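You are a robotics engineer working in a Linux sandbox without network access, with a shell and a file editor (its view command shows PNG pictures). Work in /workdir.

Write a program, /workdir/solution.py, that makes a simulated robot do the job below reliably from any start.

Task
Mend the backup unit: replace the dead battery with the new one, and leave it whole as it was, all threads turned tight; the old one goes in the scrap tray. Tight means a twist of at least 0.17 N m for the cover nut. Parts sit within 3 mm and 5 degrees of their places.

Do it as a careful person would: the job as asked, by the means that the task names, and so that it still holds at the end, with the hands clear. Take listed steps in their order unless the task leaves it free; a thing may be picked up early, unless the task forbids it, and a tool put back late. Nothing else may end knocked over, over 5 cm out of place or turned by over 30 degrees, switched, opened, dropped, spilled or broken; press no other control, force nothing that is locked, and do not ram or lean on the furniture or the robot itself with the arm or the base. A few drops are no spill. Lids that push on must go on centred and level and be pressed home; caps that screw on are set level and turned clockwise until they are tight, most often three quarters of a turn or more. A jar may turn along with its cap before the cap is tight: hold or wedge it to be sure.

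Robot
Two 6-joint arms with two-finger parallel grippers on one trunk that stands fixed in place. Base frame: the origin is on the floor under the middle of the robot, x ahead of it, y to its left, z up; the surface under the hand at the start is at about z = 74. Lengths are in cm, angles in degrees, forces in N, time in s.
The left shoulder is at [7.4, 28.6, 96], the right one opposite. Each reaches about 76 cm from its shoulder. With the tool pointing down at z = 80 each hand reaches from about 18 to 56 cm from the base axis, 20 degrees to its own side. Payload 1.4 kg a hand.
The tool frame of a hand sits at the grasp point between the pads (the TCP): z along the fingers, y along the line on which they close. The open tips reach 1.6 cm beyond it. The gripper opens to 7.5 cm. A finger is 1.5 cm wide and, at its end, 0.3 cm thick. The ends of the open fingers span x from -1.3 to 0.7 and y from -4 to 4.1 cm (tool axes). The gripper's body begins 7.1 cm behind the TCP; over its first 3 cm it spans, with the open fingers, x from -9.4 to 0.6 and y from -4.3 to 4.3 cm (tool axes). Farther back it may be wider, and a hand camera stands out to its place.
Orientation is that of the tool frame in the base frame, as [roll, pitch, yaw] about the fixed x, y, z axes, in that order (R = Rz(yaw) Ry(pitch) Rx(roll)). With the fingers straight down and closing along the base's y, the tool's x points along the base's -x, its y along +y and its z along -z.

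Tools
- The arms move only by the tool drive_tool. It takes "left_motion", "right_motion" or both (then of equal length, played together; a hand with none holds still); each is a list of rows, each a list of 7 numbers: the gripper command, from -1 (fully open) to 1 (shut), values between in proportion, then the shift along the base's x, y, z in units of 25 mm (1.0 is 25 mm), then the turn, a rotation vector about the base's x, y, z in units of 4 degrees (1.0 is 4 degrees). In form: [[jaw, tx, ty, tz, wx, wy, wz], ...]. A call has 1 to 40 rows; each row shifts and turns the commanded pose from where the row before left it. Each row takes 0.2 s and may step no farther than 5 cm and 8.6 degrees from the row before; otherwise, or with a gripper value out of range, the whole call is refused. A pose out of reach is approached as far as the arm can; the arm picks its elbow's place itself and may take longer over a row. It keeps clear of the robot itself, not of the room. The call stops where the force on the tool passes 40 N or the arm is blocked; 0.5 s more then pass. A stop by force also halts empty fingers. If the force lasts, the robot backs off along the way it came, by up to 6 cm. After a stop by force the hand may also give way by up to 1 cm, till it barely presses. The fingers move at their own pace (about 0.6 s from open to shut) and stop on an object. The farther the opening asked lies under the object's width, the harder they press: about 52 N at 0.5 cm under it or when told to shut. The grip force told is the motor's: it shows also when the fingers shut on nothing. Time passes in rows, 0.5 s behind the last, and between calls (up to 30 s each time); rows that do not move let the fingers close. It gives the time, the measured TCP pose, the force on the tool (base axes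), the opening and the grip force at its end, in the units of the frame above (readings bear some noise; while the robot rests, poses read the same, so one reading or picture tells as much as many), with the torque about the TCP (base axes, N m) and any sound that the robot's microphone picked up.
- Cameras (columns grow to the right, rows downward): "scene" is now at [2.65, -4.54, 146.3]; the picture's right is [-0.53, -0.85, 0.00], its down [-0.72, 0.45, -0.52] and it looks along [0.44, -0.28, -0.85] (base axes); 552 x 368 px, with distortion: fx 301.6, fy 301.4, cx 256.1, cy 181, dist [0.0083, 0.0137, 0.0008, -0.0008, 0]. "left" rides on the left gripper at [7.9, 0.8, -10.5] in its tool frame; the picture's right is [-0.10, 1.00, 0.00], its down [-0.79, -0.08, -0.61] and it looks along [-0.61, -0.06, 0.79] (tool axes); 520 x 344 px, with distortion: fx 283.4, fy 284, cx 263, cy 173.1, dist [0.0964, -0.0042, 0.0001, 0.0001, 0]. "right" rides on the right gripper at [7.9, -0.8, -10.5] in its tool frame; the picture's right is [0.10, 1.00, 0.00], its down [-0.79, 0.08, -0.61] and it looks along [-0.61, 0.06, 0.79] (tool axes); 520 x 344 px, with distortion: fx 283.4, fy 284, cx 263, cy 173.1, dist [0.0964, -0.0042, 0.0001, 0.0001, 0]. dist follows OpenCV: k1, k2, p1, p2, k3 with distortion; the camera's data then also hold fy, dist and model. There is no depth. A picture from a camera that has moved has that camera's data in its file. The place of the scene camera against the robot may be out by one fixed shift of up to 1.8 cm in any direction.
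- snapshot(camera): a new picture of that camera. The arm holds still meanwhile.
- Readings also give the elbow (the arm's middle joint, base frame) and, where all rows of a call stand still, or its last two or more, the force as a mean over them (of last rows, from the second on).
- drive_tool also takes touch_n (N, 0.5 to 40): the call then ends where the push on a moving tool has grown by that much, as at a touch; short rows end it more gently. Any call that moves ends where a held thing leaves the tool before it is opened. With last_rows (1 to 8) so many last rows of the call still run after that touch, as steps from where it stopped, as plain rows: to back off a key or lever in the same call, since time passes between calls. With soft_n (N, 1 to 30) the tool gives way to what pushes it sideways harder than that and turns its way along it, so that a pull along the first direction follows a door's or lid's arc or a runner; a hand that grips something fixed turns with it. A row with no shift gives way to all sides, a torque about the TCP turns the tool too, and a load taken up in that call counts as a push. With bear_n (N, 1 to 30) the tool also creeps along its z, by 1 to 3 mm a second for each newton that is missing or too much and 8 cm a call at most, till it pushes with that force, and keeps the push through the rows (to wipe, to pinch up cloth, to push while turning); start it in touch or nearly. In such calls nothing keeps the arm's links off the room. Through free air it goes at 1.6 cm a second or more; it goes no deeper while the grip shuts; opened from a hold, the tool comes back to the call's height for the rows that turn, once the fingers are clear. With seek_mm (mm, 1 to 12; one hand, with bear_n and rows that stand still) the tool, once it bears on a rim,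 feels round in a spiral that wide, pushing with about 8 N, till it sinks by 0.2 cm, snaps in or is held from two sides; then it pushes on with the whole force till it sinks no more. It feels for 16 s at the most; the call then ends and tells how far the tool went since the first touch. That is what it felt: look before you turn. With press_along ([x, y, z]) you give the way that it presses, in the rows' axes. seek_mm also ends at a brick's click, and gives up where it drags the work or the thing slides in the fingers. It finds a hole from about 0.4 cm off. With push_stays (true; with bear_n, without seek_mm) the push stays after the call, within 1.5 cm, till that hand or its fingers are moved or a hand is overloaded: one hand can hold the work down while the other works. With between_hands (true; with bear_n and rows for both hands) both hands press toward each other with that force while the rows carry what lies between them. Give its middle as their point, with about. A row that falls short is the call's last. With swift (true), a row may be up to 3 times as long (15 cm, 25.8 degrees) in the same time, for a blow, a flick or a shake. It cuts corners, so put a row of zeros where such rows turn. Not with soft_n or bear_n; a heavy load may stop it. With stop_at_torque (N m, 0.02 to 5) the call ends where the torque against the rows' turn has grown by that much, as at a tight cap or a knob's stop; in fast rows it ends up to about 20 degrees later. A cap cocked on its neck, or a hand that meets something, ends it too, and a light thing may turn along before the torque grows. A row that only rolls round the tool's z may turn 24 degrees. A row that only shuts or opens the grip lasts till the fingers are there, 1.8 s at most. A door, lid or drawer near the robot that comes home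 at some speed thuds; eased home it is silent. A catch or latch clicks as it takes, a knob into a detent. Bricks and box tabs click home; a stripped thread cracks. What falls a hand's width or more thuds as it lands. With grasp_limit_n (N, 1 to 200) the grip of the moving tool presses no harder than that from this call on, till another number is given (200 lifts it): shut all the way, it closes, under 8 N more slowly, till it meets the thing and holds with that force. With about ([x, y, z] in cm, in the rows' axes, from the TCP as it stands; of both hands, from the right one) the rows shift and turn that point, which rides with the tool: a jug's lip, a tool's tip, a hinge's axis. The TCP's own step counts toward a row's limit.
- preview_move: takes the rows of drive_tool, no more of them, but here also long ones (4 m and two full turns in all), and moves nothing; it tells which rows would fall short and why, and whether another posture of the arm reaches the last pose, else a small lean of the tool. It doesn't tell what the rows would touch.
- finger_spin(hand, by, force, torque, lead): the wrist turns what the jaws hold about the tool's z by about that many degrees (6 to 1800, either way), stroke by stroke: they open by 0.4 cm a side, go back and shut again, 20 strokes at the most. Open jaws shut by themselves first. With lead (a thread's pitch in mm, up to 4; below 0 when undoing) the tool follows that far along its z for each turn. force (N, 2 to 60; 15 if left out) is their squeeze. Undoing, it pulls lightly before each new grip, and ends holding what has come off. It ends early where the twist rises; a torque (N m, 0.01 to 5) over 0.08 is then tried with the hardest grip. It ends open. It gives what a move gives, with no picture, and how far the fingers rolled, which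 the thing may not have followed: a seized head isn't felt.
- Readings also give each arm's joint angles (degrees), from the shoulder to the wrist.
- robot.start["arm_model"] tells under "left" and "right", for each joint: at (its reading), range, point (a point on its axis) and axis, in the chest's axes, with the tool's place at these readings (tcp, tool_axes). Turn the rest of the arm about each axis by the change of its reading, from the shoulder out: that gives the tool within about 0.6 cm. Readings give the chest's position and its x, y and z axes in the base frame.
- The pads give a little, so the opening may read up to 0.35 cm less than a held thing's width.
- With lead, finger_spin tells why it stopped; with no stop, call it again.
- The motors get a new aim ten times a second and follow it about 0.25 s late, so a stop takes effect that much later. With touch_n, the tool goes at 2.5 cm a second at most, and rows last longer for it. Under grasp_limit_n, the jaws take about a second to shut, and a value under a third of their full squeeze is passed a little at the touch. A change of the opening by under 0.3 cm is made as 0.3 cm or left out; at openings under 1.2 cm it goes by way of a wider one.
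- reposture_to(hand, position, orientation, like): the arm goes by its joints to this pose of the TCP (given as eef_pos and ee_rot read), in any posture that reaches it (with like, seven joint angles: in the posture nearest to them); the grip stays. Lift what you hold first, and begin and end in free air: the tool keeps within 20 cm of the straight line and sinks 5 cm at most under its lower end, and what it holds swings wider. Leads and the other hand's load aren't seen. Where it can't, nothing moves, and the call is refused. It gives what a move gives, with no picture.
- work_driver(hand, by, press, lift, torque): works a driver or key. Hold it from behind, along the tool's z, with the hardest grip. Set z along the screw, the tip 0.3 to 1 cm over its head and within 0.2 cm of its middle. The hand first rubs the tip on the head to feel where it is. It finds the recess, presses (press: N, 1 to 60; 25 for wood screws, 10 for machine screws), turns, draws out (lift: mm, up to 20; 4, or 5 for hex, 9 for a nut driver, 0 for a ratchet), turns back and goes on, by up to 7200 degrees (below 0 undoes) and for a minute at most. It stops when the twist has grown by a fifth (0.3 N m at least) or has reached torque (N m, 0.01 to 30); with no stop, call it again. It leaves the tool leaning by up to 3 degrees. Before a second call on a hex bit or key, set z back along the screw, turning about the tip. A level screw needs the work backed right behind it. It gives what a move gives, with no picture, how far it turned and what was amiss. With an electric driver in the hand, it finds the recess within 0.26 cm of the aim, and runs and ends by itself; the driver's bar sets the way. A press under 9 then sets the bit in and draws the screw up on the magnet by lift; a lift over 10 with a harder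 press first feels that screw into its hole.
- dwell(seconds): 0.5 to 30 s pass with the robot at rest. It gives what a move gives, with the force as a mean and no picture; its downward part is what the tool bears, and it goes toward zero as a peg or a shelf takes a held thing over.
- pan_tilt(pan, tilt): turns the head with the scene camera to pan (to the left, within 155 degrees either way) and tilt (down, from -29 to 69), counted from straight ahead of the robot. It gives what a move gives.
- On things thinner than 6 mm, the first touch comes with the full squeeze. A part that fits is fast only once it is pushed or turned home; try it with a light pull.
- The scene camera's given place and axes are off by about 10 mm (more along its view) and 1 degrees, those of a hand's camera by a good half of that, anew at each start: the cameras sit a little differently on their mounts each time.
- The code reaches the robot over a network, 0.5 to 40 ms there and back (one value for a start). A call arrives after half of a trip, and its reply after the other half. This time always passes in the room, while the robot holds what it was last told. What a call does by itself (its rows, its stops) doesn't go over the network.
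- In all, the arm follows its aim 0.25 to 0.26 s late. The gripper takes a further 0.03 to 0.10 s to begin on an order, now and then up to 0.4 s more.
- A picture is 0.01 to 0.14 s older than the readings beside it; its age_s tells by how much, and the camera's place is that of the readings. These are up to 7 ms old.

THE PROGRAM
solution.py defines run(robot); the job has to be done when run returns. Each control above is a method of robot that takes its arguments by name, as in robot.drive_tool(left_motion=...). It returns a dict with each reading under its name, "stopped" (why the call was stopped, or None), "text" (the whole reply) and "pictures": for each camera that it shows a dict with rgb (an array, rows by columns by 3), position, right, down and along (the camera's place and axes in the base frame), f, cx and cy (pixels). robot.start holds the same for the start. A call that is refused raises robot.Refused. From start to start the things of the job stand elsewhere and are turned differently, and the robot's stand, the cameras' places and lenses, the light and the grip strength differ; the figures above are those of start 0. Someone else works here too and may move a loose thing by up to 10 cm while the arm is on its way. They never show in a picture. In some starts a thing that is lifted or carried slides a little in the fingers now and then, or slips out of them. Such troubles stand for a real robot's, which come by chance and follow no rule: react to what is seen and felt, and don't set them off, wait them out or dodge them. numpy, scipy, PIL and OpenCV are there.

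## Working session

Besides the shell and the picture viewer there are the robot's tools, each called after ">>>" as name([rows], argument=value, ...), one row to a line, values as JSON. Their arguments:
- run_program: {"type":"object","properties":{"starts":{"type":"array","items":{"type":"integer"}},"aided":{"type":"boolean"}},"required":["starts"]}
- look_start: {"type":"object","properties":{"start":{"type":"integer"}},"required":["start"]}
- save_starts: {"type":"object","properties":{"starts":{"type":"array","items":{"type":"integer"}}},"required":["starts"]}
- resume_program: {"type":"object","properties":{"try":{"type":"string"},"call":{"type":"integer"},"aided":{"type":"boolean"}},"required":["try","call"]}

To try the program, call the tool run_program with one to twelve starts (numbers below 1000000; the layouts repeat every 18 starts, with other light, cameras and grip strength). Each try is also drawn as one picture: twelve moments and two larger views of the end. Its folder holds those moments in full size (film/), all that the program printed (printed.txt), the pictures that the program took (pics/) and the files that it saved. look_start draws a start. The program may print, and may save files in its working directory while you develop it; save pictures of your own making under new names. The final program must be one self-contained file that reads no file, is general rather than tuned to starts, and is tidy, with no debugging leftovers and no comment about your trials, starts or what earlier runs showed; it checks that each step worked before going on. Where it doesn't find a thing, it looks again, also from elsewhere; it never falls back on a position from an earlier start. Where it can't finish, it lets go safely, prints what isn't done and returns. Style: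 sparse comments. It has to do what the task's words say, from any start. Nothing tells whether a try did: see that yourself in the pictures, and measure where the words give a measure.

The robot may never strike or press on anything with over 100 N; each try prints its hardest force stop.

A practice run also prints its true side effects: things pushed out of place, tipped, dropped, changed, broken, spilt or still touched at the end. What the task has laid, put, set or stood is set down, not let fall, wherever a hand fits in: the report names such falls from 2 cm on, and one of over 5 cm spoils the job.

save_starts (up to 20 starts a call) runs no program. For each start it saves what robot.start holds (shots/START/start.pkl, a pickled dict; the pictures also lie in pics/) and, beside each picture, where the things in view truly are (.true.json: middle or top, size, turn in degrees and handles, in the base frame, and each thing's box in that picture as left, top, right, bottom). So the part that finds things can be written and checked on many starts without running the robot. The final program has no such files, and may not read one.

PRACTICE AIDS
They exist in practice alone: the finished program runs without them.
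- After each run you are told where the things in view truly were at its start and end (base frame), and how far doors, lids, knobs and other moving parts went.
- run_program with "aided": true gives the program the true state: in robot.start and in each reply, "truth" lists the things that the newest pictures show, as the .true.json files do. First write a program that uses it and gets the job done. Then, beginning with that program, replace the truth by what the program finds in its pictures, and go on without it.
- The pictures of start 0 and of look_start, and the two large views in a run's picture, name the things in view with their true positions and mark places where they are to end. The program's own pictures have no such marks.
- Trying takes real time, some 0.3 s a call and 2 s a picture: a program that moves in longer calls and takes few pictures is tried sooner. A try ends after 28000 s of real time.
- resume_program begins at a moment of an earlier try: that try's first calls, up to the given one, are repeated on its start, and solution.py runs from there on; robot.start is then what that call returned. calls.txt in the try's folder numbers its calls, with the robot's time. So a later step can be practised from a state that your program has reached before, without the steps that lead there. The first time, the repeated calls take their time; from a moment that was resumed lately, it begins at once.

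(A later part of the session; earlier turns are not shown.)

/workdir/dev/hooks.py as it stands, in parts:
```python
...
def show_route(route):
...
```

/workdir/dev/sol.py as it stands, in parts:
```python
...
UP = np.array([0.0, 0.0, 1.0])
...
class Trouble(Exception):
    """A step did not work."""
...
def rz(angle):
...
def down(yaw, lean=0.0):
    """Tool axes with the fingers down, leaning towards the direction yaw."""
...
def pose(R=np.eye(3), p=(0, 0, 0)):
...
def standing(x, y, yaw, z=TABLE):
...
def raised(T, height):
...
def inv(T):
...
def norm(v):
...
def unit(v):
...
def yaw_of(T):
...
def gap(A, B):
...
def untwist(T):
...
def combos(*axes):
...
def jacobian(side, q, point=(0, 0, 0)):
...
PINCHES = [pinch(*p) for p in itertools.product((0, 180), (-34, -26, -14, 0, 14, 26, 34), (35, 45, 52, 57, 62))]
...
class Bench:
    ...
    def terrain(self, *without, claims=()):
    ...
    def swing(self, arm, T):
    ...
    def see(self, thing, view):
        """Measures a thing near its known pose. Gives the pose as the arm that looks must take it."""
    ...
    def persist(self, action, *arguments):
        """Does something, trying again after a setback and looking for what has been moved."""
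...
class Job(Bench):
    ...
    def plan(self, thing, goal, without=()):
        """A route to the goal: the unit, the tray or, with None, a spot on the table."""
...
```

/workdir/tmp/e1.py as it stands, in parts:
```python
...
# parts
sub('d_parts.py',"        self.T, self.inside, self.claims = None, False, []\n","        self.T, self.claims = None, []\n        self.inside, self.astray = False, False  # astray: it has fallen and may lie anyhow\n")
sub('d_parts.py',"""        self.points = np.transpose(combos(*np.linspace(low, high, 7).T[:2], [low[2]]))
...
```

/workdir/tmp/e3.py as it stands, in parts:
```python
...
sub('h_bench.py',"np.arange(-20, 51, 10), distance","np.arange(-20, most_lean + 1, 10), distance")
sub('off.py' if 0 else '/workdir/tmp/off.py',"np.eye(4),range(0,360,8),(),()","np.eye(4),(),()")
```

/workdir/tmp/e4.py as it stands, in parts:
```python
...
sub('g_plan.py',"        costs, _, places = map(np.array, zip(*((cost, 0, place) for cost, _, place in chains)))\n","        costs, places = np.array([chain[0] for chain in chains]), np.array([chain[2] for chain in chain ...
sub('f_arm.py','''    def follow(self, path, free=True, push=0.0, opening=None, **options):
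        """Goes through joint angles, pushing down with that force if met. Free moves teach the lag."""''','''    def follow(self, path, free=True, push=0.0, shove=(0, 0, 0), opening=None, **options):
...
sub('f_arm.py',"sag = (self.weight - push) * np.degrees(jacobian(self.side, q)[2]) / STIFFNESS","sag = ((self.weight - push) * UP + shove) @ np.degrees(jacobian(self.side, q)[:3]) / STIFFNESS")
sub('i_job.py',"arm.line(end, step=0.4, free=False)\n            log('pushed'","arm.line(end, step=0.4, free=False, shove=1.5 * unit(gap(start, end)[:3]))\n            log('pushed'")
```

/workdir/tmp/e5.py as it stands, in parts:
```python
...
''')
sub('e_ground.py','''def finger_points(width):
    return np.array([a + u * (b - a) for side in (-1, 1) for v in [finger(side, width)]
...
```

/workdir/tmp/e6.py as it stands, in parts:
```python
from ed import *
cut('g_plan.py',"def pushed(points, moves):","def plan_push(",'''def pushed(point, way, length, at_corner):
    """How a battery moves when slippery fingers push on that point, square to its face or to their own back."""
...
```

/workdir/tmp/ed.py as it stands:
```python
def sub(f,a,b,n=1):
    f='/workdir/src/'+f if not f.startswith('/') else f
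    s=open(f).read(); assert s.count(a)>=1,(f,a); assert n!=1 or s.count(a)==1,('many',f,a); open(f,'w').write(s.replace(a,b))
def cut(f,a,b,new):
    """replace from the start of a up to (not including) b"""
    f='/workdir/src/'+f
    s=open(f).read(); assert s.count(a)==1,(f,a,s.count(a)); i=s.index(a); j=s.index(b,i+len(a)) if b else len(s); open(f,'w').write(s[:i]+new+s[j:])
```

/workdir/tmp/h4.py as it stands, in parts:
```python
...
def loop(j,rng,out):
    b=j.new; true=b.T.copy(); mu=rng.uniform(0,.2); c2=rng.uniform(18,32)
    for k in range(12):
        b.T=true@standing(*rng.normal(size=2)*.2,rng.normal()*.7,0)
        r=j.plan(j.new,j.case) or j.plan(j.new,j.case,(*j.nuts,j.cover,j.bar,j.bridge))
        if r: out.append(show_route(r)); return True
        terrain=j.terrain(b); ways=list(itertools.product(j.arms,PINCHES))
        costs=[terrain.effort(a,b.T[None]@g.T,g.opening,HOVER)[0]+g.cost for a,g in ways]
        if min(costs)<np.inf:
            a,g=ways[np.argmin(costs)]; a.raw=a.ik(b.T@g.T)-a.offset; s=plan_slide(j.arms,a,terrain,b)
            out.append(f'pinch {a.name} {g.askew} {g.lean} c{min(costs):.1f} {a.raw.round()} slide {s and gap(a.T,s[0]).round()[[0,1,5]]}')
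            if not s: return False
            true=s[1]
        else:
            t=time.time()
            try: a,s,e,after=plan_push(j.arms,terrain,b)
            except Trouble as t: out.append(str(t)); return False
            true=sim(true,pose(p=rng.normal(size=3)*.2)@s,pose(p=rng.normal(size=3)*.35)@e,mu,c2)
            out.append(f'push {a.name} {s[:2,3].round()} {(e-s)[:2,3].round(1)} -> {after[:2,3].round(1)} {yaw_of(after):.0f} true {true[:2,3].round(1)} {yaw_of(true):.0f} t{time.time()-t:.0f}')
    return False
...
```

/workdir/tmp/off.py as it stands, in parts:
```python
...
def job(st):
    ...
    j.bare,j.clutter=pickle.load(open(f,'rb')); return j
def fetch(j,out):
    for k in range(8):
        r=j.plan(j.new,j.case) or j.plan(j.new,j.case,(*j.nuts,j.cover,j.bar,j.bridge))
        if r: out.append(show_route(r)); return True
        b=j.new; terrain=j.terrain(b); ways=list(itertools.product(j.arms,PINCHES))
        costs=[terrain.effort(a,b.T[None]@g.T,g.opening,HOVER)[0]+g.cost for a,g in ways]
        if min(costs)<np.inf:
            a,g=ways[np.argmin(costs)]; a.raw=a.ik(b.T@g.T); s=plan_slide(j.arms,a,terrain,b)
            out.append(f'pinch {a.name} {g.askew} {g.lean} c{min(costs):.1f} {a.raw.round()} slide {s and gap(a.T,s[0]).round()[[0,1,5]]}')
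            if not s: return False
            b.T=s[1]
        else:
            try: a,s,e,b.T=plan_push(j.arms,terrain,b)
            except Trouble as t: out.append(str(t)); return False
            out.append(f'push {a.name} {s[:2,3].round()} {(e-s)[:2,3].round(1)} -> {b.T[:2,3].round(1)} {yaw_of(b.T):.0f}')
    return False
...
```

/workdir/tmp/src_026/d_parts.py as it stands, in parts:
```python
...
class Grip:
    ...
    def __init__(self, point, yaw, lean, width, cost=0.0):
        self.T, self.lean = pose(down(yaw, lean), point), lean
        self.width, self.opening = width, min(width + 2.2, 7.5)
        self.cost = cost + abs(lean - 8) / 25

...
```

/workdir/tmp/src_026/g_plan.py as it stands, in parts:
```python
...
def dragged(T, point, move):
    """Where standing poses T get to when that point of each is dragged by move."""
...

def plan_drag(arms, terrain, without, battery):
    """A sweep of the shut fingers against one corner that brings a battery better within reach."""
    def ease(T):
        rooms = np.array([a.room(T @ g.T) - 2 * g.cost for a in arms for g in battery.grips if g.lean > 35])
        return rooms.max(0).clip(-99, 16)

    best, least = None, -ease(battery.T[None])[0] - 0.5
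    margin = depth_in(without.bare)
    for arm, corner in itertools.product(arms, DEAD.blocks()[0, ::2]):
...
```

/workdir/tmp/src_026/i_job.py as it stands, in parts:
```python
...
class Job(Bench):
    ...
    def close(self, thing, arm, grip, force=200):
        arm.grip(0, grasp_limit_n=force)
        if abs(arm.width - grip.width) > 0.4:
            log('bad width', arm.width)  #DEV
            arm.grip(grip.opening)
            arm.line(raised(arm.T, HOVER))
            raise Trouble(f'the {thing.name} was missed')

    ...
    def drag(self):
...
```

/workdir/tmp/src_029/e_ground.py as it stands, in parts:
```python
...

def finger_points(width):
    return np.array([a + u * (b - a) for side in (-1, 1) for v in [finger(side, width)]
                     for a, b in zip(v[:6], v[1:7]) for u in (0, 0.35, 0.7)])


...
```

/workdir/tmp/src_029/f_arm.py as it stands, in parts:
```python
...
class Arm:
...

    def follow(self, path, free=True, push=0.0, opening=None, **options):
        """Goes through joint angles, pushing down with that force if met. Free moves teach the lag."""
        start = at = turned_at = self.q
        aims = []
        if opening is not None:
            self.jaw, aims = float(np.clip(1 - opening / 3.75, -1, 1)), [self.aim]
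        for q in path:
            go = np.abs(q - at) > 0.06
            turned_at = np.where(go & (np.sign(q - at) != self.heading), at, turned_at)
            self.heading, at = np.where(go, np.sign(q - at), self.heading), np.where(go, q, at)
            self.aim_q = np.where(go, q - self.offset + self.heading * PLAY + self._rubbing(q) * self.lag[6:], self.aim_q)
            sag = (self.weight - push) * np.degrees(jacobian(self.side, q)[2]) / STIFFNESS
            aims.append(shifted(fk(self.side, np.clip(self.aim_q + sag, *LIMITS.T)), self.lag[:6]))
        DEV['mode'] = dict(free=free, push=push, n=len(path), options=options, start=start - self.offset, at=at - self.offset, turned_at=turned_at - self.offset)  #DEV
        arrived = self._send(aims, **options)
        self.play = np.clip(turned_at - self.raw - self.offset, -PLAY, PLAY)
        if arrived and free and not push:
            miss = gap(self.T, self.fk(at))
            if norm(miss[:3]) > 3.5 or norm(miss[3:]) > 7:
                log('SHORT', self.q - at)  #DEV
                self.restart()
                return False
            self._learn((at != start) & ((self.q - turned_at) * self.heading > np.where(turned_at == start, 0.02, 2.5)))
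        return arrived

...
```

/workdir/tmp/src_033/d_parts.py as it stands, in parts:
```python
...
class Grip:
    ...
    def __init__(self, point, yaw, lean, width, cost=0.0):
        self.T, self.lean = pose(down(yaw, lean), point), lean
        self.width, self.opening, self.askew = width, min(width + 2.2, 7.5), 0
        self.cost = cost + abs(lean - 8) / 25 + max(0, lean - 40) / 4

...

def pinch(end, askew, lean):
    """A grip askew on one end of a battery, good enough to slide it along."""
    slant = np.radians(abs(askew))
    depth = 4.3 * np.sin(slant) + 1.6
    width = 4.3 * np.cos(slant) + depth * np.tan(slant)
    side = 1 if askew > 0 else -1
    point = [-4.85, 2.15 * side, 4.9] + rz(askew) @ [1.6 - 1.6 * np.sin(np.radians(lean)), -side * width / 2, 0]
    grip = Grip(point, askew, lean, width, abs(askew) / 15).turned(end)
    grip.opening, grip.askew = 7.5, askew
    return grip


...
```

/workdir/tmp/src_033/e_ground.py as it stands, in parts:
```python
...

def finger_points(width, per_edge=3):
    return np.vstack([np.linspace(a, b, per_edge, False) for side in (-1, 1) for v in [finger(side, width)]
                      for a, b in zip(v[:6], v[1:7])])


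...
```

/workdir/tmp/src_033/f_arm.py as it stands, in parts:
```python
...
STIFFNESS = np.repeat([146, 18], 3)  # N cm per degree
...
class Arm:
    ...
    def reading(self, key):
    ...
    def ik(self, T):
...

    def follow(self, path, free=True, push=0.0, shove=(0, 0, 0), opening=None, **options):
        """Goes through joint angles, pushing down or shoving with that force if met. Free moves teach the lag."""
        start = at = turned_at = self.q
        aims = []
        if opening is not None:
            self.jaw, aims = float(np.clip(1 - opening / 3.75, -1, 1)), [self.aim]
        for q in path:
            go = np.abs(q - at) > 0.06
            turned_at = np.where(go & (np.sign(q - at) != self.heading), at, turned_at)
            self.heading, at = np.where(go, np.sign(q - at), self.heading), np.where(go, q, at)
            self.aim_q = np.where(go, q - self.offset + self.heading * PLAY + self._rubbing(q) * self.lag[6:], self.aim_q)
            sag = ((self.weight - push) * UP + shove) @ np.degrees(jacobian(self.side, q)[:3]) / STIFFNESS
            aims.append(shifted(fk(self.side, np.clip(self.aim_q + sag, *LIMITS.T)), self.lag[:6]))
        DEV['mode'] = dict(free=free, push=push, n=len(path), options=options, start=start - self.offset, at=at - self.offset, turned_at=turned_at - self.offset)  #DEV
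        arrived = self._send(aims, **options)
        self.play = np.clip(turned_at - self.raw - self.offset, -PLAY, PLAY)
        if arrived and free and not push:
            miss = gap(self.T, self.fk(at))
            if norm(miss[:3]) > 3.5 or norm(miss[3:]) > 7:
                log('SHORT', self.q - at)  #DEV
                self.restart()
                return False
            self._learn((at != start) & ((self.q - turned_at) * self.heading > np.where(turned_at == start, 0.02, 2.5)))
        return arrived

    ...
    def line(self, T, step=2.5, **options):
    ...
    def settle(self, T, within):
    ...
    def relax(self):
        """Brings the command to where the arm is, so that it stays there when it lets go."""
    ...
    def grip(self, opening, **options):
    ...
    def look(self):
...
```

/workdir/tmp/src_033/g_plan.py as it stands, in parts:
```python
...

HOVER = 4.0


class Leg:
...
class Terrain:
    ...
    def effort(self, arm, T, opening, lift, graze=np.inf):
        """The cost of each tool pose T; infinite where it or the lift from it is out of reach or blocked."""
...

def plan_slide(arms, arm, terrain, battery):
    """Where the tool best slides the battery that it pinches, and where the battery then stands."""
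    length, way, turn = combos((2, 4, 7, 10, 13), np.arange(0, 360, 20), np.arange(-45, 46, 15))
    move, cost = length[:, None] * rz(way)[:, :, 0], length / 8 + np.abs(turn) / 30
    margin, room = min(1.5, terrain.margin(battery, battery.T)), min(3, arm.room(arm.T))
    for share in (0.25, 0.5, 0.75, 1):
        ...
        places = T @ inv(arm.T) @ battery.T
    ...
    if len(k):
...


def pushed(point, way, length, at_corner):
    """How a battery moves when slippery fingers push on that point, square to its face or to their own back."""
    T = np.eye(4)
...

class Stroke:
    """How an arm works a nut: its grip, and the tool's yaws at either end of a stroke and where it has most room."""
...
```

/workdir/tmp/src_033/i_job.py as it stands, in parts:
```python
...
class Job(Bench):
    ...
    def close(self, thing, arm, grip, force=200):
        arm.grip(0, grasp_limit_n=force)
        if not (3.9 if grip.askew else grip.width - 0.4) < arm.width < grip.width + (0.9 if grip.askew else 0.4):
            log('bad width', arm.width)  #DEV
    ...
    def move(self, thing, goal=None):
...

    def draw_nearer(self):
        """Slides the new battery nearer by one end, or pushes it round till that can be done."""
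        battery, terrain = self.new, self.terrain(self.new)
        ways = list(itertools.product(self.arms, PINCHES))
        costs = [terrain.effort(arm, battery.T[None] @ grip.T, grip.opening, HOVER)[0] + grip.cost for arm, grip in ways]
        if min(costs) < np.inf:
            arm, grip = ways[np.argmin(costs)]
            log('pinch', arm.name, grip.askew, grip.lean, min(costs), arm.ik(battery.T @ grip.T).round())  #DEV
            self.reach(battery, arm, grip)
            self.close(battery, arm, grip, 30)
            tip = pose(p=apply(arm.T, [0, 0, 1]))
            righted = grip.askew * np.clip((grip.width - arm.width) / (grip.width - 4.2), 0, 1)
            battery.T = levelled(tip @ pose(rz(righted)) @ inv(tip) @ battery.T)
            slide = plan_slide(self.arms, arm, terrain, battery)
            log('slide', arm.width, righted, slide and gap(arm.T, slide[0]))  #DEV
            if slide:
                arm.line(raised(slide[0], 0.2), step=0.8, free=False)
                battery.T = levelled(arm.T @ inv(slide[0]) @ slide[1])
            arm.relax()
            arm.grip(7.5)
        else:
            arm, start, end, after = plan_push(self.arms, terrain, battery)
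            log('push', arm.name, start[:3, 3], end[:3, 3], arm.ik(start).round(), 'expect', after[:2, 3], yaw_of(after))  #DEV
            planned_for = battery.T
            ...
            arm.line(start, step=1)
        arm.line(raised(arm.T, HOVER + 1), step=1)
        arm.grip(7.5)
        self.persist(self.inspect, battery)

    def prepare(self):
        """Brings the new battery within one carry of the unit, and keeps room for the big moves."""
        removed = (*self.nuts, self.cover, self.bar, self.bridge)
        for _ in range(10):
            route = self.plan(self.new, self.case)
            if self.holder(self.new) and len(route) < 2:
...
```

```bash
cd /workdir/tmp && cat > e10.py <<'EOF'
from ed import *
cut('g_plan.py','def pushed(point','class Stroke:','''def dragged(point, move):
    """How a battery moves, in its own frame, when that point on it is dragged along."""
    T, lever = np.eye(4), np.array([-point[1], point[0]])
    for _ in range(8):
        step = np.linalg.solve(np.eye(2) + np.outer(lever, lever) / 24, (move @ T[:3, :3])[:2] / 8)
        T = T @ standing(*step, np.degrees(step @ lever / 24), 0)
    return T


@functools.cache
def possible_drags():
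    """In a battery's frame: tool poses with the upper pad on its top, the moves from there and their outcomes."""
    turn, lean, roll = combos(np.arange(0, 360, 10), (45, 50, 55, 60), (-90, 90))
    R = down(turn, lean) @ rz(roll)
    pad = R[:, :, 1] * np.sign(R[:, 2:, 1]) * DRAG_OPENING / 2 + 1.6 * R[:, :, 2]
    moves = [length * rz(way)[:, 0] for way in range(0, 360, 20) for length in (3.6, 7)]
    moves = np.array([move for move in moves if abs(move[1]) < 3.7])  # more might tip it over
    found = []
    for point in itertools.product((-3.6, 3.6), (-0.8, 0.8), [5.2]):
        lower = point - pad + 1.6 * R[:, :, 2] - R[:, :, 1] * np.sign(R[:, 2:, 1]) * DRAG_OPENING / 2
        edge = lower[:, None] + np.arange(-1, 1.1)[:, None] * R[:, None, :, 0]
        clear = (np.abs(edge[..., :2]) - [4.85, 2.15]).max(-1).min(-1) > 0.7
        found.append((pose(R, point - pad)[clear], np.abs(lean[clear] - 55) / 8, moves, np.array([dragged(point, m) for m in moves])))
    return found


def drags(arm, terrain, battery, place):
    """The drags that the arm can give a battery at that place: cost, arm, start, end and outcome."""
    for starts, costs, moves, outcomes in possible_drags():
        starts, outcomes = place @ starts, place @ outcomes
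        costs = costs + terrain.effort(arm, starts, DRAG_OPENING, HOVER) / 4
        k = np.argsort(costs)[:min(12, np.isfinite(costs).sum())]
        if len(k):
            ends = pose(p=moves @ place[:3, :3].T)[:, None] @ starts[k]
            costs = costs[k] + terrain.effort(arm, ends, DRAG_OPENING, HOVER) / 4
            for cost, end, outcome, margin in zip(costs, ends, outcomes, terrain.margin(battery, outcomes)):
                if cost.min() < np.inf and margin > 0.7:
                    yield 1 + cost.min(), arm, starts[k[cost.argmin()]], end[cost.argmin()], outcome


def plan_drag(arms, terrain, battery):
    """The first of a few drags that bring a battery well within reach; gives arm, start, end and outcome."""
    chains = [(0, None, battery.T)]
    for _ in range(6):
        longer = [(cost + more, first or drag, drag[-1]) for (cost, first, place), arm in itertools.product(chains, arms)
                  for more, *drag in drags(arm, terrain, battery, place)]
        if not longer:
            break
        longer.sort(key=lambda chain: -chain[0])
        chains = list({(*np.round(c[2][:2, 3] / 1.2), round(yaw_of(c[2]) / 6)): c for c in longer}.values())
        costs, places = np.array([chain[0] for chain in chains]), np.array([chain[2] for chain in chains])
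        farther = pose(p=unit(places[:, :3, 3] * [1, 1, 0])) @ places
        ease = np.minimum(*(terrain.ease(arms, battery.grips + PINCHES, T) for T in (places, farther)))
        order = np.argsort(costs - ease.clip(None, 10))
        if ease[order[0]] > 3:
            return chains[order[0]][1]
        chains = [chains[i] for i in order[:16]]
    raise Trouble(f'the {battery.name} is out of reach')


''')
sub('g_plan.py','HOVER = 4.0\n','HOVER = 4.0\nDRAG_OPENING = 4.5\n')
cut('i_job.py',"            arm, start, end, after = plan_push","        arm.line(raised(arm.T, HOVER + 1), step=1)\n        arm.grip(7.5)",'''            arm, start, end, after = plan_drag(self.arms, terrain, battery)
            log('push', arm.name, start[:3, 3], end[:3, 3], arm.ik(start).round(), 'expect', after[:2, 3], yaw_of(after))  #DEV
            planned_for = battery.T
            arm.grip(DRAG_OPENING)
            self.swing(arm, raised(start, HOVER))
            seen = self.see(battery, arm.look())
            if norm(untwist(inv(planned_for) @ battery.T) / [1, 1, 1, 5, 5, 5]) > 1.2:
                return
            start, end = seen @ inv(planned_for) @ [start, end]
            arm.settle(raised(start, 0.7), 0.3)
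            arm.line(start, step=0.3, push=8)
            log('pushed', gap(start, arm.T), arm.reading('contact_force'))  #DEV
            arm.line(end, step=0.3, push=8)
            log('pushed', gap(end, arm.T), arm.reading('contact_force'))  #DEV
            battery.T = after
            arm.relax()
''')
sub('i_job.py','or pushes it round till','or drags it by its top till')
sub('f_arm.py','push=0.0, shove=(0, 0, 0), opening','push=0.0, opening')
sub('f_arm.py','pushing down or shoving with that force','pushing down with that force')
sub('f_arm.py','((self.weight - push) * UP + shove) @ np.degrees(jacobian(self.side, q)[:3]) / STIFFNESS','(self.weight - push) * np.degrees(jacobian(self.side, q)[2]) / STIFFNESS')
sub('e_ground.py','def finger_points(width, per_edge=3):','def finger_points(width):')
sub('e_ground.py','np.linspace(a, b, per_edge, False)','np.linspace(a, b, 3, False)')
sub('/workdir/tmp/off.py','plan_push','plan_drag')
sub('/workdir/tmp/off.py','for k in range(8)','for k in range(12)')
EOF
python e10.py && cd .. && python build.py lib && cd tmp && timeout 550 python off.py 3 14 2>&1 | cut -c1-200
```

```text
2057 lines
== 3 True t1
    push right [ 67. -10.] [-3.5 -0.9] -> [ 68.6 -14. ] -65
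    pinch right 34 57 c10.2 [ 26.  74.  42.  23. 135.  40.] slide [-12.   4.  30.]
    l x0.0 yaw-0 lean40 ->(50,17,-73) c4.1
== 14 False t4
    push right [69. -5.] [-3.6 -0.5] -> [70.5 -2.4] -109
    pinch right -26 57 c9.4 [ 17.  73.  48.   5.  67. -16.] slide [-4.  1. 15.]
    pinch right -26 52 c8.0 [ 17.  72.  45.  19.  58. -29.] slide [  2.   0. -15.]
    pinch right -26 52 c8.6 [ 19.  72.  46.  12.  70. -16.] slide [ 1. -2.  0.]
    pinch right -26 52 c8.1 [ 17.  74.  43.  15.  69. -18.] slide [-1.  2.  0.]
    pinch right -26 52 c8.6 [ 19.  72.  46.  12.  70. -16.] slide [ 1. -2.  0.]
    pinch right -26 52 c8.1 [ 17.  74.  43.  15.  69. -18.] slide [-1.  2.  0.]
    pinch right -26 52 c8.6 [ 19.  72.  46.  12.  70. -16.] slide [ 1. -2.  0.]
    pinch right -26 52 c8.1 [ 17.  74.  43.  15.  69. -18.] slide [-1.  2.  0.]
    pinch right -26 52 c8.6 [ 19.  72.  46.  12.  70. -16.] slide [ 1. -2.  0.]
    pinch right -26 52 c8.1 [ 17.  74.  43.  15.  69. -18.] slide [-1.  2.  0.]
    pinch right -26 52 c8.6 [ 19.  72.  46.  12.  70. -16.] slide [ 1. -2.  0.]
```

```bash
cd /workdir/tmp && python - <<'EOF'
from ed import *
sub('g_plan.py','battery.grips + PINCHES, T)','battery.grips, T)')
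EOF
cd .. && python build.py lib && cd tmp && cat > h7.py <<'EOF'
from off import *
def loop(j,rng,out):
    b=j.new; true=b.T.copy()
    for k in range(14):
        b.T=true@standing(*rng.normal(size=2)*.2,rng.normal()*.7,0)
        r=j.plan(j.new,j.case) or j.plan(j.new,j.case,(*j.nuts,j.cover,j.bar,j.bridge))
        if r: out.append(show_route(r)); return True
        t=time.time()
        try: a,s,e,after=plan_drag(j.arms,j.terrain(b),b)
        except Trouble as t: out.append(str(t)); return False
        d=untwist(inv(b.T)@after)*rng.uniform(.6,1.05); true=true@standing(d[0]+.3*rng.normal(),d[1]+.3*rng.normal(),d[5]*rng.uniform(.8,1.2)+2*rng.normal(),0)
        out.append(f'drag {a.name} {a.ik(s).round()} {s[:2,3].round()} {(e-s)[:2,3].round(1)} -> {after[:2,3].round(1)} {yaw_of(after):.0f} true {true[:2,3].round(1)} {yaw_of(true):.0f} t{time.time()-t:.0f}')
    return False
for a in sys.argv[1:]:
    st,seed=map(int,a.split(':')); j=job(st); out=[]; ok=loop(j,np.random.default_rng(seed),out); print('==',a,ok); [print('   ',o) for o in out]
EOF
timeout 550 python h7.py 3:0 14:0 14:1 13:0 16:0 17:0 2>&1 | cut -c1-200
```

```text
2057 lines
== 3:0 True
    drag right [ 23.  69.  64.  -2. 120. -66.] [ 68. -17.] [-3.3  1.5] -> [ 68.8 -12.5] -104 true [ 69.8 -12.7] -96 t1
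    drag right [ 25.  67.  69.  -3. 123. -63.] [ 66. -15.] [-3.5  1. ] -> [ 67.2 -12.1] -116 true [ 68.4 -11.8] -110 t1
    drag right [ 26.  62.  81. -12. 119. -67.] [ 64. -14.] [-2.3  2.8] -> [67.  -9.7] -130 true [ 67.7 -10.4] -126 t0
    r x1.5 yaw180 lean48 ->(48,-7,-75) c14.7 ; l x0.0 yaw-0 lean30 ->(50,17,-73) c14.7
== 14:0 True
    drag right [ 29.  75.  54.  -2. 106. -78.] [70. -5.] [-3.6 -0.5] -> [70.4 -2.5] -109 true [71.6 -1.9] -101 t1
    drag right [ 30.  70.  65.  -8. 107. -77.] [67. -5.] [-3.6  0.1] -> [68.7 -2.2] -119 true [70.1 -1.5] -114 t0
    drag right [ 32.  67.  69.  -9. 111. -75.] [65. -5.] [-3.6 -0.4] -> [67.1 -2.4] -127 true [68.1 -2.4] -125 t0
    r x1.5 yaw180 lean55 ->(56,-1,165) c16.8 ; l x0.0 yaw180 lean30 ->(53,19,-112) c16.8
== 14:1 True
    drag right [ 28.  75.  53.  -2. 106. -78.] [70. -6.] [-3.6 -0.5] -> [70.6 -2.5] -109 true [70.5 -2.7] -111 t1
    drag right [ 30.  66.  73. -12. 107. -78.] [66. -6.] [-3.5  0.7] -> [67.9 -2.9] -128 true [68.3 -2.5] -123 t0
    r x1.5 yaw180 lean55 ->(56,-1,165) c17.1 ; l x0.0 yaw180 lean30 ->(53,19,-112) c17.1
== 13:0 True
    drag right [ 36.  69.  66.  -5. 117. -69.] [63. -3.] [-3.4 -1.3] -> [65.5 -1.5] -127 true [66.9 -0.7] -122 t0
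    r x3.0 yaw180 lean48 ->(46,-4,-90) c16.4 ; l x0.0 yaw-0 lean20 ->(49,18,-74) c16.4
== 16:0 True
    drag right [ 39.  64.  74.  -4. 126. -60.] [59. -4.] [-1.6 -3.2] -> [63.  -9.7] -59 true [63.3 -8.5] -64 t0
    l x-3.0 yaw-0 lean55 ->(48,6,45) c16.9 ; l x0.0 yaw180 lean10 ->(47,32,-122) c16.9
== 17:0 True
    drag right [ 31.  70.  64.  -3. 117. -69.] [66. -7.] [-6.8  1.5] -> [65.1 -6.4] 151 true [67.9 -7.3] 151 t0
    l x3.0 yaw180 lean55 ->(54,42,120) c17.4 ; l x0.0 yaw-0 lean10 ->(50,19,-72) c17.4
```

```bash
cd /workdir/tmp && cat > e11.py <<'EOF'
from ed import *
cut('g_plan.py','def plan_slide(','def dragged(','')
cut('d_parts.py','def pinch(end',None,'')
sub('d_parts.py','self.width, self.opening, self.askew = width, min(width + 2.2, 7.5), 0','self.width, self.opening = width, min(width + 2.2, 7.5)')
sub('i_job.py','if not (3.9 if grip.askew else grip.width - 0.4) < arm.width < grip.width + (0.9 if grip.askew else 0.4):','if abs(arm.width - grip.width) > 0.4:')
cut('i_job.py','    def draw_nearer(self):','    def prepare(self):','''    def draw_nearer(self):
        """Drags the new battery a little nearer with one pad pressed on its top."""
        battery, planned_for = self.new, self.new.T
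        arm, start, end, after = plan_drag(self.arms, self.terrain(battery), battery)
        log('push', arm.name, start[:3, 3], end[:3, 3], arm.ik(start).round(), 'expect', after[:2, 3], yaw_of(after))  #DEV
        arm.grip(DRAG_OPENING)
        self.swing(arm, raised(start, HOVER))
        seen = self.see(battery, arm.look())
        if norm(untwist(inv(planned_for) @ battery.T) / [1, 1, 1, 5, 5, 5]) < 1.2:
            start, end = seen @ inv(planned_for) @ [start, end]
            arm.settle(raised(start, 0.7), 0.3)
            arm.line(start, step=0.3, push=8)
            log('pushed', gap(start, arm.T), arm.reading('contact_force'))  #DEV
            arm.line(end, step=0.3, push=8)
            log('pushed', gap(end, arm.T), arm.reading('contact_force'))  #DEV
            arm.relax()
            arm.line(raised(arm.T, HOVER + 1), step=1)
            battery.T = after
        arm.grip(7.5)
        self.persist(self.inspect, battery)
        log('pushed to', battery.T[:2, 3], yaw_of(battery.T))  #DEV

''')
sub('i_job.py','        for _ in range(10):\n            route = self.plan(self.new','        for _ in range(14):\n            route = self.plan(self.new')
cut('g_plan.py','@functools.cache','def drags(','''@functools.cache
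def possible_drags():
    """In a battery's frame: tool poses with the upper pad on its top, their costs, the moves and their outcomes."""
    turn, lean, roll = combos(np.arange(0, 360, 10), (45, 50, 55, 60), (-90, 90))
    R = down(turn, lean) @ rz(roll)
    across = DRAG_OPENING * R[:, :, 1] * np.sign(R[:, 2:, 1])
    moves = [length * rz(way)[:, 0] for way in range(0, 360, 20) for length in (3.6, 7)]
    moves = np.array([move for move in moves if abs(move[1]) < 3.7])  # more might tip it over
    found = []
    for point in itertools.product((-3.6, 3.6), (-0.8, 0.8), [5.2]):
        lower_tip = point - across + np.reshape([-1, 0, 1], (3, 1, 1)) * R[:, :, 0]
        clear = (np.abs(lower_tip[..., :2]) - [4.85, 2.15]).max(-1).min(0) > 0.7
        starts = pose(R, point - across / 2 - 1.6 * R[:, :, 2])
        found.append((starts[clear], np.abs(lean[clear] - 55) / 8, moves, [dragged(point, move) for move in moves]))
    return found


''')
sub('/workdir/tmp/off.py',open('/workdir/tmp/off.py').read().split('def fetch')[1].join(['def fetch','']),'')
EOF
python e11.py && cd .. && python build.py && tail -c 600 src/d_parts.py && cd tmp && timeout 550 python h7.py 3:0 14:0 2>&1 | cut -c1-200
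```

```text
2006 lines
ps, lift=5.2, entry=STUD_TOP - 6)


def make_bridge():
    grips = [Grip((0, 0, 3.6), yaw, lean, 3.55, cost) for yaw, cost in ((90, 0), (270, 3)) for lean in range(-24, 41, 8)]
    return Thing('contact bridge', BRIDGE, 0.3, (0, 2.6, 4.2), grips, lift=4, entry=0.8,
                 rest=pose(rx(32), (0, 0, 0.05)))


def make_battery(name, shape):
    grips = [Grip((x, 0, 4.4), yaw, lean, 4.3, abs(x) / 2)
             for x in (-3, -1.5, 0, 1.5, 3) for yaw in (0, 180) for lean in (-8, 0, 10, 20, 30, 40, 48, 55, 60)]
    return Thing(name, shape, 5.5, (0, -2.2, 0.8), grips, lift=6, entry=2.1)


== 3:0 True
    drag right [ 23.  69.  64.  -2. 120. -66.] [ 68. -17.] [-3.3  1.5] -> [ 68.8 -12.5] -104 true [ 69.8 -12.7] -96 t1
    drag right [ 25.  67.  69.  -3. 123. -63.] [ 66. -15.] [-3.5  1. ] -> [ 67.2 -12.1] -116 true [ 68.4 -11.8] -110 t1
    drag right [ 26.  62.  81. -12. 119. -67.] [ 64. -14.] [-2.3  2.8] -> [67.  -9.7] -130 true [ 67.7 -10.4] -126 t0
    r x1.5 yaw180 lean48 ->(48,-7,-75) c14.7 ; l x0.0 yaw-0 lean30 ->(50,17,-73) c14.7
== 14:0 True
    drag right [ 29.  75.  54.  -2. 106. -78.] [70. -5.] [-3.6 -0.5] -> [70.4 -2.5] -109 true [71.6 -1.9] -101 t1
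    drag right [ 30.  70.  65.  -8. 107. -77.] [67. -5.] [-3.6  0.1] -> [68.7 -2.2] -119 true [70.1 -1.5] -114 t0
    drag right [ 32.  67.  69.  -9. 111. -75.] [65. -5.] [-3.6 -0.4] -> [67.1 -2.4] -127 true [68.1 -2.4] -125 t0
    r x1.5 yaw180 lean55 ->(56,-1,165) c16.8 ; l x0.0 yaw180 lean30 ->(53,19,-112) c16.8
```

>>> run_program(starts=[50,39,34,35], aided=true)

```text
start 50: the program ran to its end; ended at 1230 s after 710 calls; force stops 0; side effects: none; picture: runs/034_start50/film.png
truly, at the start (base frame, cm): backup unit case middle [55.3, 17.8, 78.9], turned -112.0 degrees; new battery middle [73.0, -1.5, 76.8], turned -92.0 degrees; backup unit cover middle [55.3, 17.8, 81.5], turned -112.0 degrees; cover nut middle [55.1, 25.6, 83.6], turned -112.0 degrees; cover nut middle [49.7, 12.3, 83.6], turned -112.0 degrees; scrap tray top [63.1, -17.1, 74.4], turned -88.0 degrees
truly, at the end (base frame, cm): backup unit case middle [55.2, 17.8, 78.9], turned -111.0 degrees; backup unit cover middle [55.2, 17.9, 81.5], turned -111.0 degrees; cover nut middle [55.0, 25.6, 83.6], turned 155.0 degrees; cover nut middle [49.7, 12.2, 83.6], turned -164.0 degrees; dead battery middle [63.0, -17.2, 77.2], turned 1.0 degrees; scrap tray top [63.1, -17.1, 74.4], turned -88.0 degrees
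The battery is replaced and the unit is closed.

start 39: the program ran to its end; ended at 355 s after 191 calls; force stops 0; side effects: none; picture: runs/034_start39/film.png
truly, at the start (base frame, cm): backup unit case middle [52.1, 17.9, 78.9], turned -73.0 degrees; new battery middle [70.9, -13.6, 76.8], turned -85.0 degrees; backup unit cover middle [52.1, 17.9, 81.5], turned -73.0 degrees; cover nut middle [47.0, 23.8, 83.6], turned -73.0 degrees; cover nut middle [51.3, 10.1, 83.6], turned -73.0 degrees; scrap tray top [50.9, -23.6, 74.4], turned -93.0 degrees; scrap tray middle [50.9, -23.6, 75.7], turned -93.0 degrees
truly, at the end (base frame, cm): backup unit case middle [52.1, 17.9, 78.9], turned -73.0 degrees; new battery middle [48.2, -7.0, 76.8], turned -74.0 degrees; backup unit cover middle [52.1, 17.9, 81.5], turned -73.0 degrees; cover nut middle [50.7, 23.1, 83.9], turned 147.0 degrees; cover nut middle [51.3, 10.1, 83.6], turned -72.0 degrees; scrap tray top [50.9, -23.6, 74.4], turned -93.0 degrees
Stopped: the left nut was missed. Not done: take off the left nut; take off the right nut; take off the cover; take off the clamp bar; take off the contact bridge; put the dead battery in the scrap tray; fit the new battery; fit the contact bridge; fit the clamp bar; fit the cover; tighten the left nut; tighten the right nut; clear the hands.

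start 34: the program ran to its end; ended at 1095 s after 587 calls; force stops 0; side effects: none; picture: runs/034_start34/film.png
truly, at the start (base frame, cm): backup unit case middle [48.7, 30.8, 78.9], turned -122.0 degrees; new battery middle [63.7, -7.1, 76.8], turned -77.0 degrees; backup unit cover middle [48.7, 30.8, 81.5], turned -122.0 degrees; cover nut middle [49.9, 38.5, 83.6], turned -122.0 degrees; cover nut middle [42.2, 26.4, 83.6], turned -122.0 degrees; scrap tray top [47.1, -17.4, 74.4], turned -99.0 degrees; scrap tray middle [47.1, -17.4, 75.7], turned -99.0 degrees
truly, at the end (base frame, cm): backup unit case middle [48.6, 30.8, 78.9], turned -122.0 degrees; backup unit cover middle [48.5, 31.0, 81.5], turned -122.0 degrees; cover nut middle [49.8, 38.6, 83.6], turned -89.0 degrees; cover nut middle [42.1, 26.4, 83.6], turned -80.0 degrees; dead battery middle [45.9, -17.3, 77.2], turned 141.0 degrees
The battery is replaced and the unit is closed.

start 35: the program ran to its end; ended at 247 s after 113 calls; force stops 0; side effects: none; picture: runs/034_start35/film.png
truly, at the start (base frame, cm): backup unit case middle [52.5, 19.7, 78.9], turned -72.0 degrees; new battery middle [71.9, -8.2, 76.8], turned 147.0 degrees; backup unit cover middle [52.5, 19.7, 81.5], turned -72.0 degrees; cover nut middle [47.3, 25.6, 83.6], turned -72.0 degrees; cover nut middle [51.7, 11.9, 83.6], turned -72.0 degrees; scrap tray top [53.6, -26.1, 74.4], turned -88.0 degrees; scrap tray middle [53.6, -26.1, 75.7], turned -88.0 degrees
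truly, at the end (base frame, cm): backup unit case middle [52.5, 19.7, 78.9], turned -72.0 degrees; new battery middle [71.9, -8.2, 76.8], turned 147.0 degrees; backup unit cover middle [52.5, 19.7, 81.5], turned -72.0 degrees; cover nut middle [47.3, 25.6, 83.6], turned -72.0 degrees; cover nut middle [51.7, 11.9, 83.6], turned -72.0 degrees; scrap tray top [53.6, -26.1, 74.4], turned -88.0 degrees
Stopped: the new battery is out of reach. Not done: bring the new battery within reach; take off the left nut; take off the right nut; take off the cover; take off the clamp bar; take off the contact bridge; put the dead battery in the scrap tray; fit the new battery; fit the contact bridge; fit the clamp bar; fit the cover; tighten the left nut; tighten the right nut; clear the hands.
```

```bash
cd /workdir && python tmp/sm.py 034_ | cut -c1-190
```

```text
## 034_start34
 s1 44 80 route new battery NONE
 s1 44 80 route new battery NONE
 s1 44 80 push right [59.73 -3.72 78.27] [55.85 2.1 78.27] [ 37. 60. 84. -15. 117. -69.] expect [60.29 -0.92] -72.49
 s1 49 90 pushed [-0.16 -0.33 -0.14 -0.38 0.2 -1.13] [-2.1 -1.5 9.6]
 s1 50 95 pushed [ 0.66 -2.05 -0.19 -1.32 -0.57 -3.53] [-0.6 -6.5 8.4]
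 s1 55 104 see new battery 0.40 fit 0.36 395 like 0.41 [ 0.84 -0.38 0.03 -0.06 0. 0.45] err [-0.47 2.3 0.03 0.95]
 s1 55 104 see new battery 1.50 fit 0.92 381 like 0.79 [ 1.68 -2.55 -0.17 -0.26 0.61 0.52] err [ 0.4 0.14 -0.17 1.03]
 s1 55 104 pushed to [61.97 -3.48] -71.97
 s8 276 531 see new battery 0.40 fit 0.18 209 like 0.39 [-0.6 0.93 0.05 -0.02 0. 0.07] err [ 2.85 -3.59 0.05 0.17]
 s8 276 531 see new battery 1.50 fit 0.75 349 like 0.27 [-3.23 4.15 0.06 -0.71 -0.68 0.46] err [ 0.19 -0.33 0.06 0.56]
 s8 276 531 TROUBLE the new battery is not where it was
 s8 279 540 spot new battery 0.74 (([43.67, 9.86, 73.75]), (46.0)) err [ 0.68 0.06 -0.25 0.68]
 s10 338 634 rubbed [ 0.09 -0.33 3.88 -0.61 -0.34 -0.08] [-0.4 0.5 1.8]
 s10 343 638 above clamp bar 1 (0, 0) [-0.07 0. 4.53 -0.08 0.37 0.07]
 s10 345 642 rubbed [ 0.04 -0.26 3.9 -0.52 -0.21 -0.03] [ 4.1 -0.9 1.4]
 s10 349 646 above clamp bar 2 (0, 0) [-0.01 -0.03 4.38 -0.08 0.68 -0.07]
 s10 351 651 rubbed [ 0.06 -0.18 3.92 -0.42 -0.44 -0.22] [3. 0. 1.2]
 s10 354 654 above clamp bar 3 [0.1 0. ] [ 0.15 -0. 4.58 -0.15 0.1 -0.06]
 s10 362 664 seat clamp bar 0.81 [-0.01 0.03 -0.02 2.54 -0.32 0.01]
 s12 402 719 rubbed [ 0.15 0.01 0.58 0.08 -0.77 0.14] [10.2 2. 1.2]
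 s12 459 859 do 2255.89 True False [ 0.05 0.03 0.06 -0.58 -0.87 0. ] [-9.6 -1.3 -1.8] [-0.05 0.04 0.01] 2.21
 s12 469 874 do 2317.68 True False [ 0.01 -0.28 0.07 -1.11 -0.67 0. ] [-5.2 -0.5 -1.2] [ 0.03 -0.04 0.07] 2.22
 s12 479 888 do 2357.68 True False [ 0.26 -0.73 0.08 -1.33 -0.47 -0. ] [-7.6 -1. -2.2] [-0.14 0.25 -0.04] 2.16
 s12 489 903 do 2397.68 True False [-0.03 -0.18 0.08 -0.27 0.34 -0. ] [-7.1 -1. -3.7] [ 0.09 -0.05 -0.14] 2.17
 s12 499 919 do 2437.68 True False [ 0.16 -0.62 0.05 -1.22 -0.61 -0. ] [-7.7 -1.4 -3. ] [ 0.09 -0.12 -0.19] 2.15
 s12 504 927 do 2457.68 False True [ 0.18 0.08 0.01 -0.21 -0.39 -0.01] [-4.2 -3.2 1.2] [ 0.3 -0.13 0.52] 2.27
 s13 525 954 rubbed [ 0.07 -0.1 0.47 -0.13 -0.23 -0.08] [ 9.4 -1.8 -0.8]
 s13 577 1081 do 2038.69 True False [-0.1 0.01 -0.03 -0.7 -0.19 -0. ] [ 1.3 -0.7 0.3] [0.02 0.21 0.06] 2.19
 s13 582 1088 do 2197.45 False True [-0.17 -0.01 -0.19 -0.14 0.61 -0. ] [-4.6 -1.4 2.4] [0.05 0.03 0.48] 2.17
## 034_start35
 s0 29 63 SHORT [-5.12 -0.71 -1.63 1.37 2.64 4.53]
 s0 31 64 SHORT [-5.01 -0.6 -1.62 1.36 2.53 4.16]
 s0 33 66 SHORT [-4.95 -0.64 -1.59 1.32 2.54 4.34]
 s0 34 66 TROUBLE the right arm is held up
 s0 105 218 see scrap tray 0.40 fit 0.15 300 like 0.44 [ 0.29 0.24 0. -0.12 -0.09 -0.89] err [ 1.64 -1.3 0. -91.53]
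 s0 105 218 see scrap tray 1.50 fit 0.37 273 like 0.43 [-0.82 -1.53 1.1 -0.81 -0.49 0.55] err [ 0.53 -3.06 1.1 -90.09]
 s0 105 218 TROUBLE the scrap tray is not where it was
 s0 112 230 see new battery 0.40 fit 0.80 288 like 0.84 [-1.08 1.25 -0.1 -0.4 0.04 0.38] err [ 0.48 -0.15 -0.1 0.54]
 s1 112 230 route new battery NONE
 s1 112 230 route new battery NONE
 s1 112 230 TROUBLE the new battery is out of reach
 s1 112 230 route new battery NONE
 s1 112 230 route new battery NONE
 s1 112 230 TROUBLE the new battery is out of reach
 s1 112 230 route new battery NONE
 s1 112 230 route new battery NONE
 s1 112 230 TROUBLE the new battery is out of reach
 s1 112 230 route new battery NONE
 s1 112 230 route new battery NONE
 s1 112 230 TROUBLE the new battery is out of reach
 s1 112 230 route new battery NONE
 s1 112 230 route new battery NONE
 s1 112 230 TROUBLE the new battery is out of reach
 s1 112 230 route new battery NONE
 s1 112 230 route new battery NONE
 s1 112 230 TROUBLE the new battery is out of reach
## 034_start39
 s0 46 81 see new battery 0.40 fit 0.92 398 like 0.79 [-1.14 0.52 -0.05 0.26 0.87 0.1 ] err [ 0.14 -0.07 -0.05 0. ]
 s1 46 81 route new battery NONE
 s1 46 81 route new battery NONE
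 s1 46 81 push right [ 68. -16.64 78.27] [ 64.74 -15.12 78.27] [ 24. 68. 67. -3. 120. -65.] expect [ 68.96 -12.49] -104.89
 s1 51 90 pushed [-0.27 0.07 -0.4 0.18 0.35 0.21] [-1.6 -2.2 8.2]
 s1 52 94 pushed [ 0.27 -0.8 -0.37 0.21 0.2 -0.82] [6.8 0.8 3.7]
 s1 57 101 see new battery 0.40 fit 0.84 413 like 0.77 [ 0.37 -1.13 0.03 -0.51 0.55 4.63] err [ 0.06 -0.1 0.03 -0.26]
 s1 57 101 pushed to [ 69.33 -13.63] -100.26
 s1 57 101 route new battery NONE
 s1 57 101 route new battery NONE
 s1 57 101 push right [ 65.47 -16.13 78.27] [ 61.87 -16.11 78.27] [ 26. 66. 70. -1. 126. -59.] expect [ 66.7 -14.18] -117.64
 s1 62 109 pushed [-0.24 -0.02 -0.38 -0.33 0.73 -0.14] [-6.5 -2.8 9.2]
 s1 63 113 pushed [ 0.22 0.14 -0.3 0.92 0.03 0.62] [6.2 2.8 2.7]
 s1 68 120 pushed to [ 67.42 -14.26] -114.49
 s2 150 298 bad width 0.44
 s2 152 300 TROUBLE the left nut was missed
 s2 157 307 bad width 0.44
 s2 159 309 TROUBLE the left nut was missed
 s2 164 316 bad width 0.44
 s2 166 318 TROUBLE the left nut was missed
 s2 174 327 bad width 0.44
 s2 176 329 TROUBLE the left nut was missed
 s2 181 336 bad width 0.44
 s2 183 338 TROUBLE the left nut was missed
 s2 188 345 bad width 0.44
 s2 190 347 TROUBLE the left nut was missed
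## 034_start50
 s1 46 85 route new battery NONE
 s1 46 85 route new battery NONE
 s1 46 85 push right [69.8 -5.21 78.27] [66.24 -5.74 78.27] [ 29. 75. 53. -2. 107. -78.] expect [70.75 -2.19] -108.95
 s1 51 94 pushed [-0.27 0.19 -0.16 -0.18 0.68 0.25] [-5.2 -1.3 11. ]
 s1 52 100 pushed [ 0.03 0.18 -0.21 0.67 -0.23 0.82] [6.9 2.8 3.5]
 s1 57 108 pushed to [71.66 -2.15] -106.12
 s1 57 108 route new battery NONE
 s1 57 108 route new battery NONE
 s1 57 108 push right [67.29 -5.56 78.27] [63.72 -5.18 78.27] [ 31. 71. 62. -5. 112. -74.] expect [68.98 -2.43] -123.50
 s1 62 116 pushed [-0.27 0.11 -0.18 0.24 0.38 0.42] [-2.4 -0.3 10.2]
 s1 63 120 pushed [ 0.31 -0.15 -0.17 0.53 -0. 0.43] [7.4 2.5 3.3]
 s1 68 128 pushed to [69.87 -2.7 ] -119.35
 s1 87 155 route cover NONE
 s4 269 486 route cover NONE
 s6 313 552 gauge contact bridge fit 0.49 158 in tool [-0.04 0.01 0.02 0.1 -0.18 0.07] width 3.51 [66.15 57.48 60.34]
 s7 319 560 route dead battery NONE
 s8 365 648 gauge new battery fit 0.51 167 in tool [-0.07 -0.01 0.07 0.08 -0.07 -0.42] width 4.28 [74.11 62.79 61.37]
 s8 367 650 gauge new battery fit 0.53 170 in tool [ 0.01 0.02 0. -0.3 0.06 0.29] width 4.28 [48.18 40.63 41.51]
 s11 434 739 see cover 0.40 fit 0.17 369 like -0.00 [ 0.11 -0.24 -0.1 0.13 -0.04 -0.77] err [-8.63 4.86 -0.12 0.45]
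 s11 434 739 see cover 1.50 fit 0.16 370 like 0.00 [ 0.04 0.1 -0.02 0.11 -0.05 -0.84] err [-8.7 5.21 -0.04 0.38]
 s11 434 739 TROUBLE the cover is not where it was
 s11 437 745 spot cover 0.64 (([67.45, 41.28, 73.8 ]), (-90.0)) err [-1.36 0.68 -0.22 1.01]
 s11 442 754 see cover 0.40 fit 0.91 336 like 0.77 [ 1.36 -0.22 0.19 0.27 -0.1 -0.36] err [0.01 0.45 0.17 0.65]
 s12 474 793 gauge left nut fit 0.54 44 in tool [-0.08 0. -0.05 0.01 0.39 -0.02] width 2.12 [17.24 14.95 14.95]
 s12 482 805 rubbed [ 0.22 -0.06 1.08 0.08 -0.76 -0.09] [ 6.9 -0.7 1. ]
 s12 486 809 above left nut 1 (0, 0) [-0.02 -0.01 1.58 0.1 0.78 -0.02]
 s12 569 983 do 2084.27 True False [-0.08 0.03 0.09 0.33 0.04 0.03] [4.4 0.5 1.2] [ 0.13 0.03 -0.11] 2.16
 s12 579 996 do 2200.26 True False [ 0.01 -0.08 -0.03 -0.1 -0.65 0.02] [-6. 1.8 -2. ] [ 0.04 0.25 -0.07] 2.14
 s12 589 1011 do 2240.26 True False [-0. -0.1 0. -0.03 -0.62 0.02] [-4.4 1.7 -1.2] [ 0.17 -0.08 -0.12] 2.14
 s12 594 1018 do 2260.26 False True [-0.07 0.08 -0.21 -0.17 0.72 0.03] [ 1.6 -2.2 2.2] [ 0.18 -0.08 0.61] 2.23
 s13 690 1201 do 2169.57 True False [ 0.04 -0.24 -0.08 0.41 -0.35 0.03] [-6.5 3.7 -2.2] [-0.22 0.04 -0.19] 2.14
 s13 700 1214 do 2246.92 True False [ 0.11 0.02 -0.01 0.02 -0.5 0.02] [-3.3 2.5 -0.8] [ 0.25 0.2 -0.05] 2.14
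 s13 705 1222 do 2266.92 False True [-0.11 0.02 -0.12 0.14 0.3 0.03] [ 3.1 -1.3 -0.2] [-0.02 -0.06 0.39] 2.29
```

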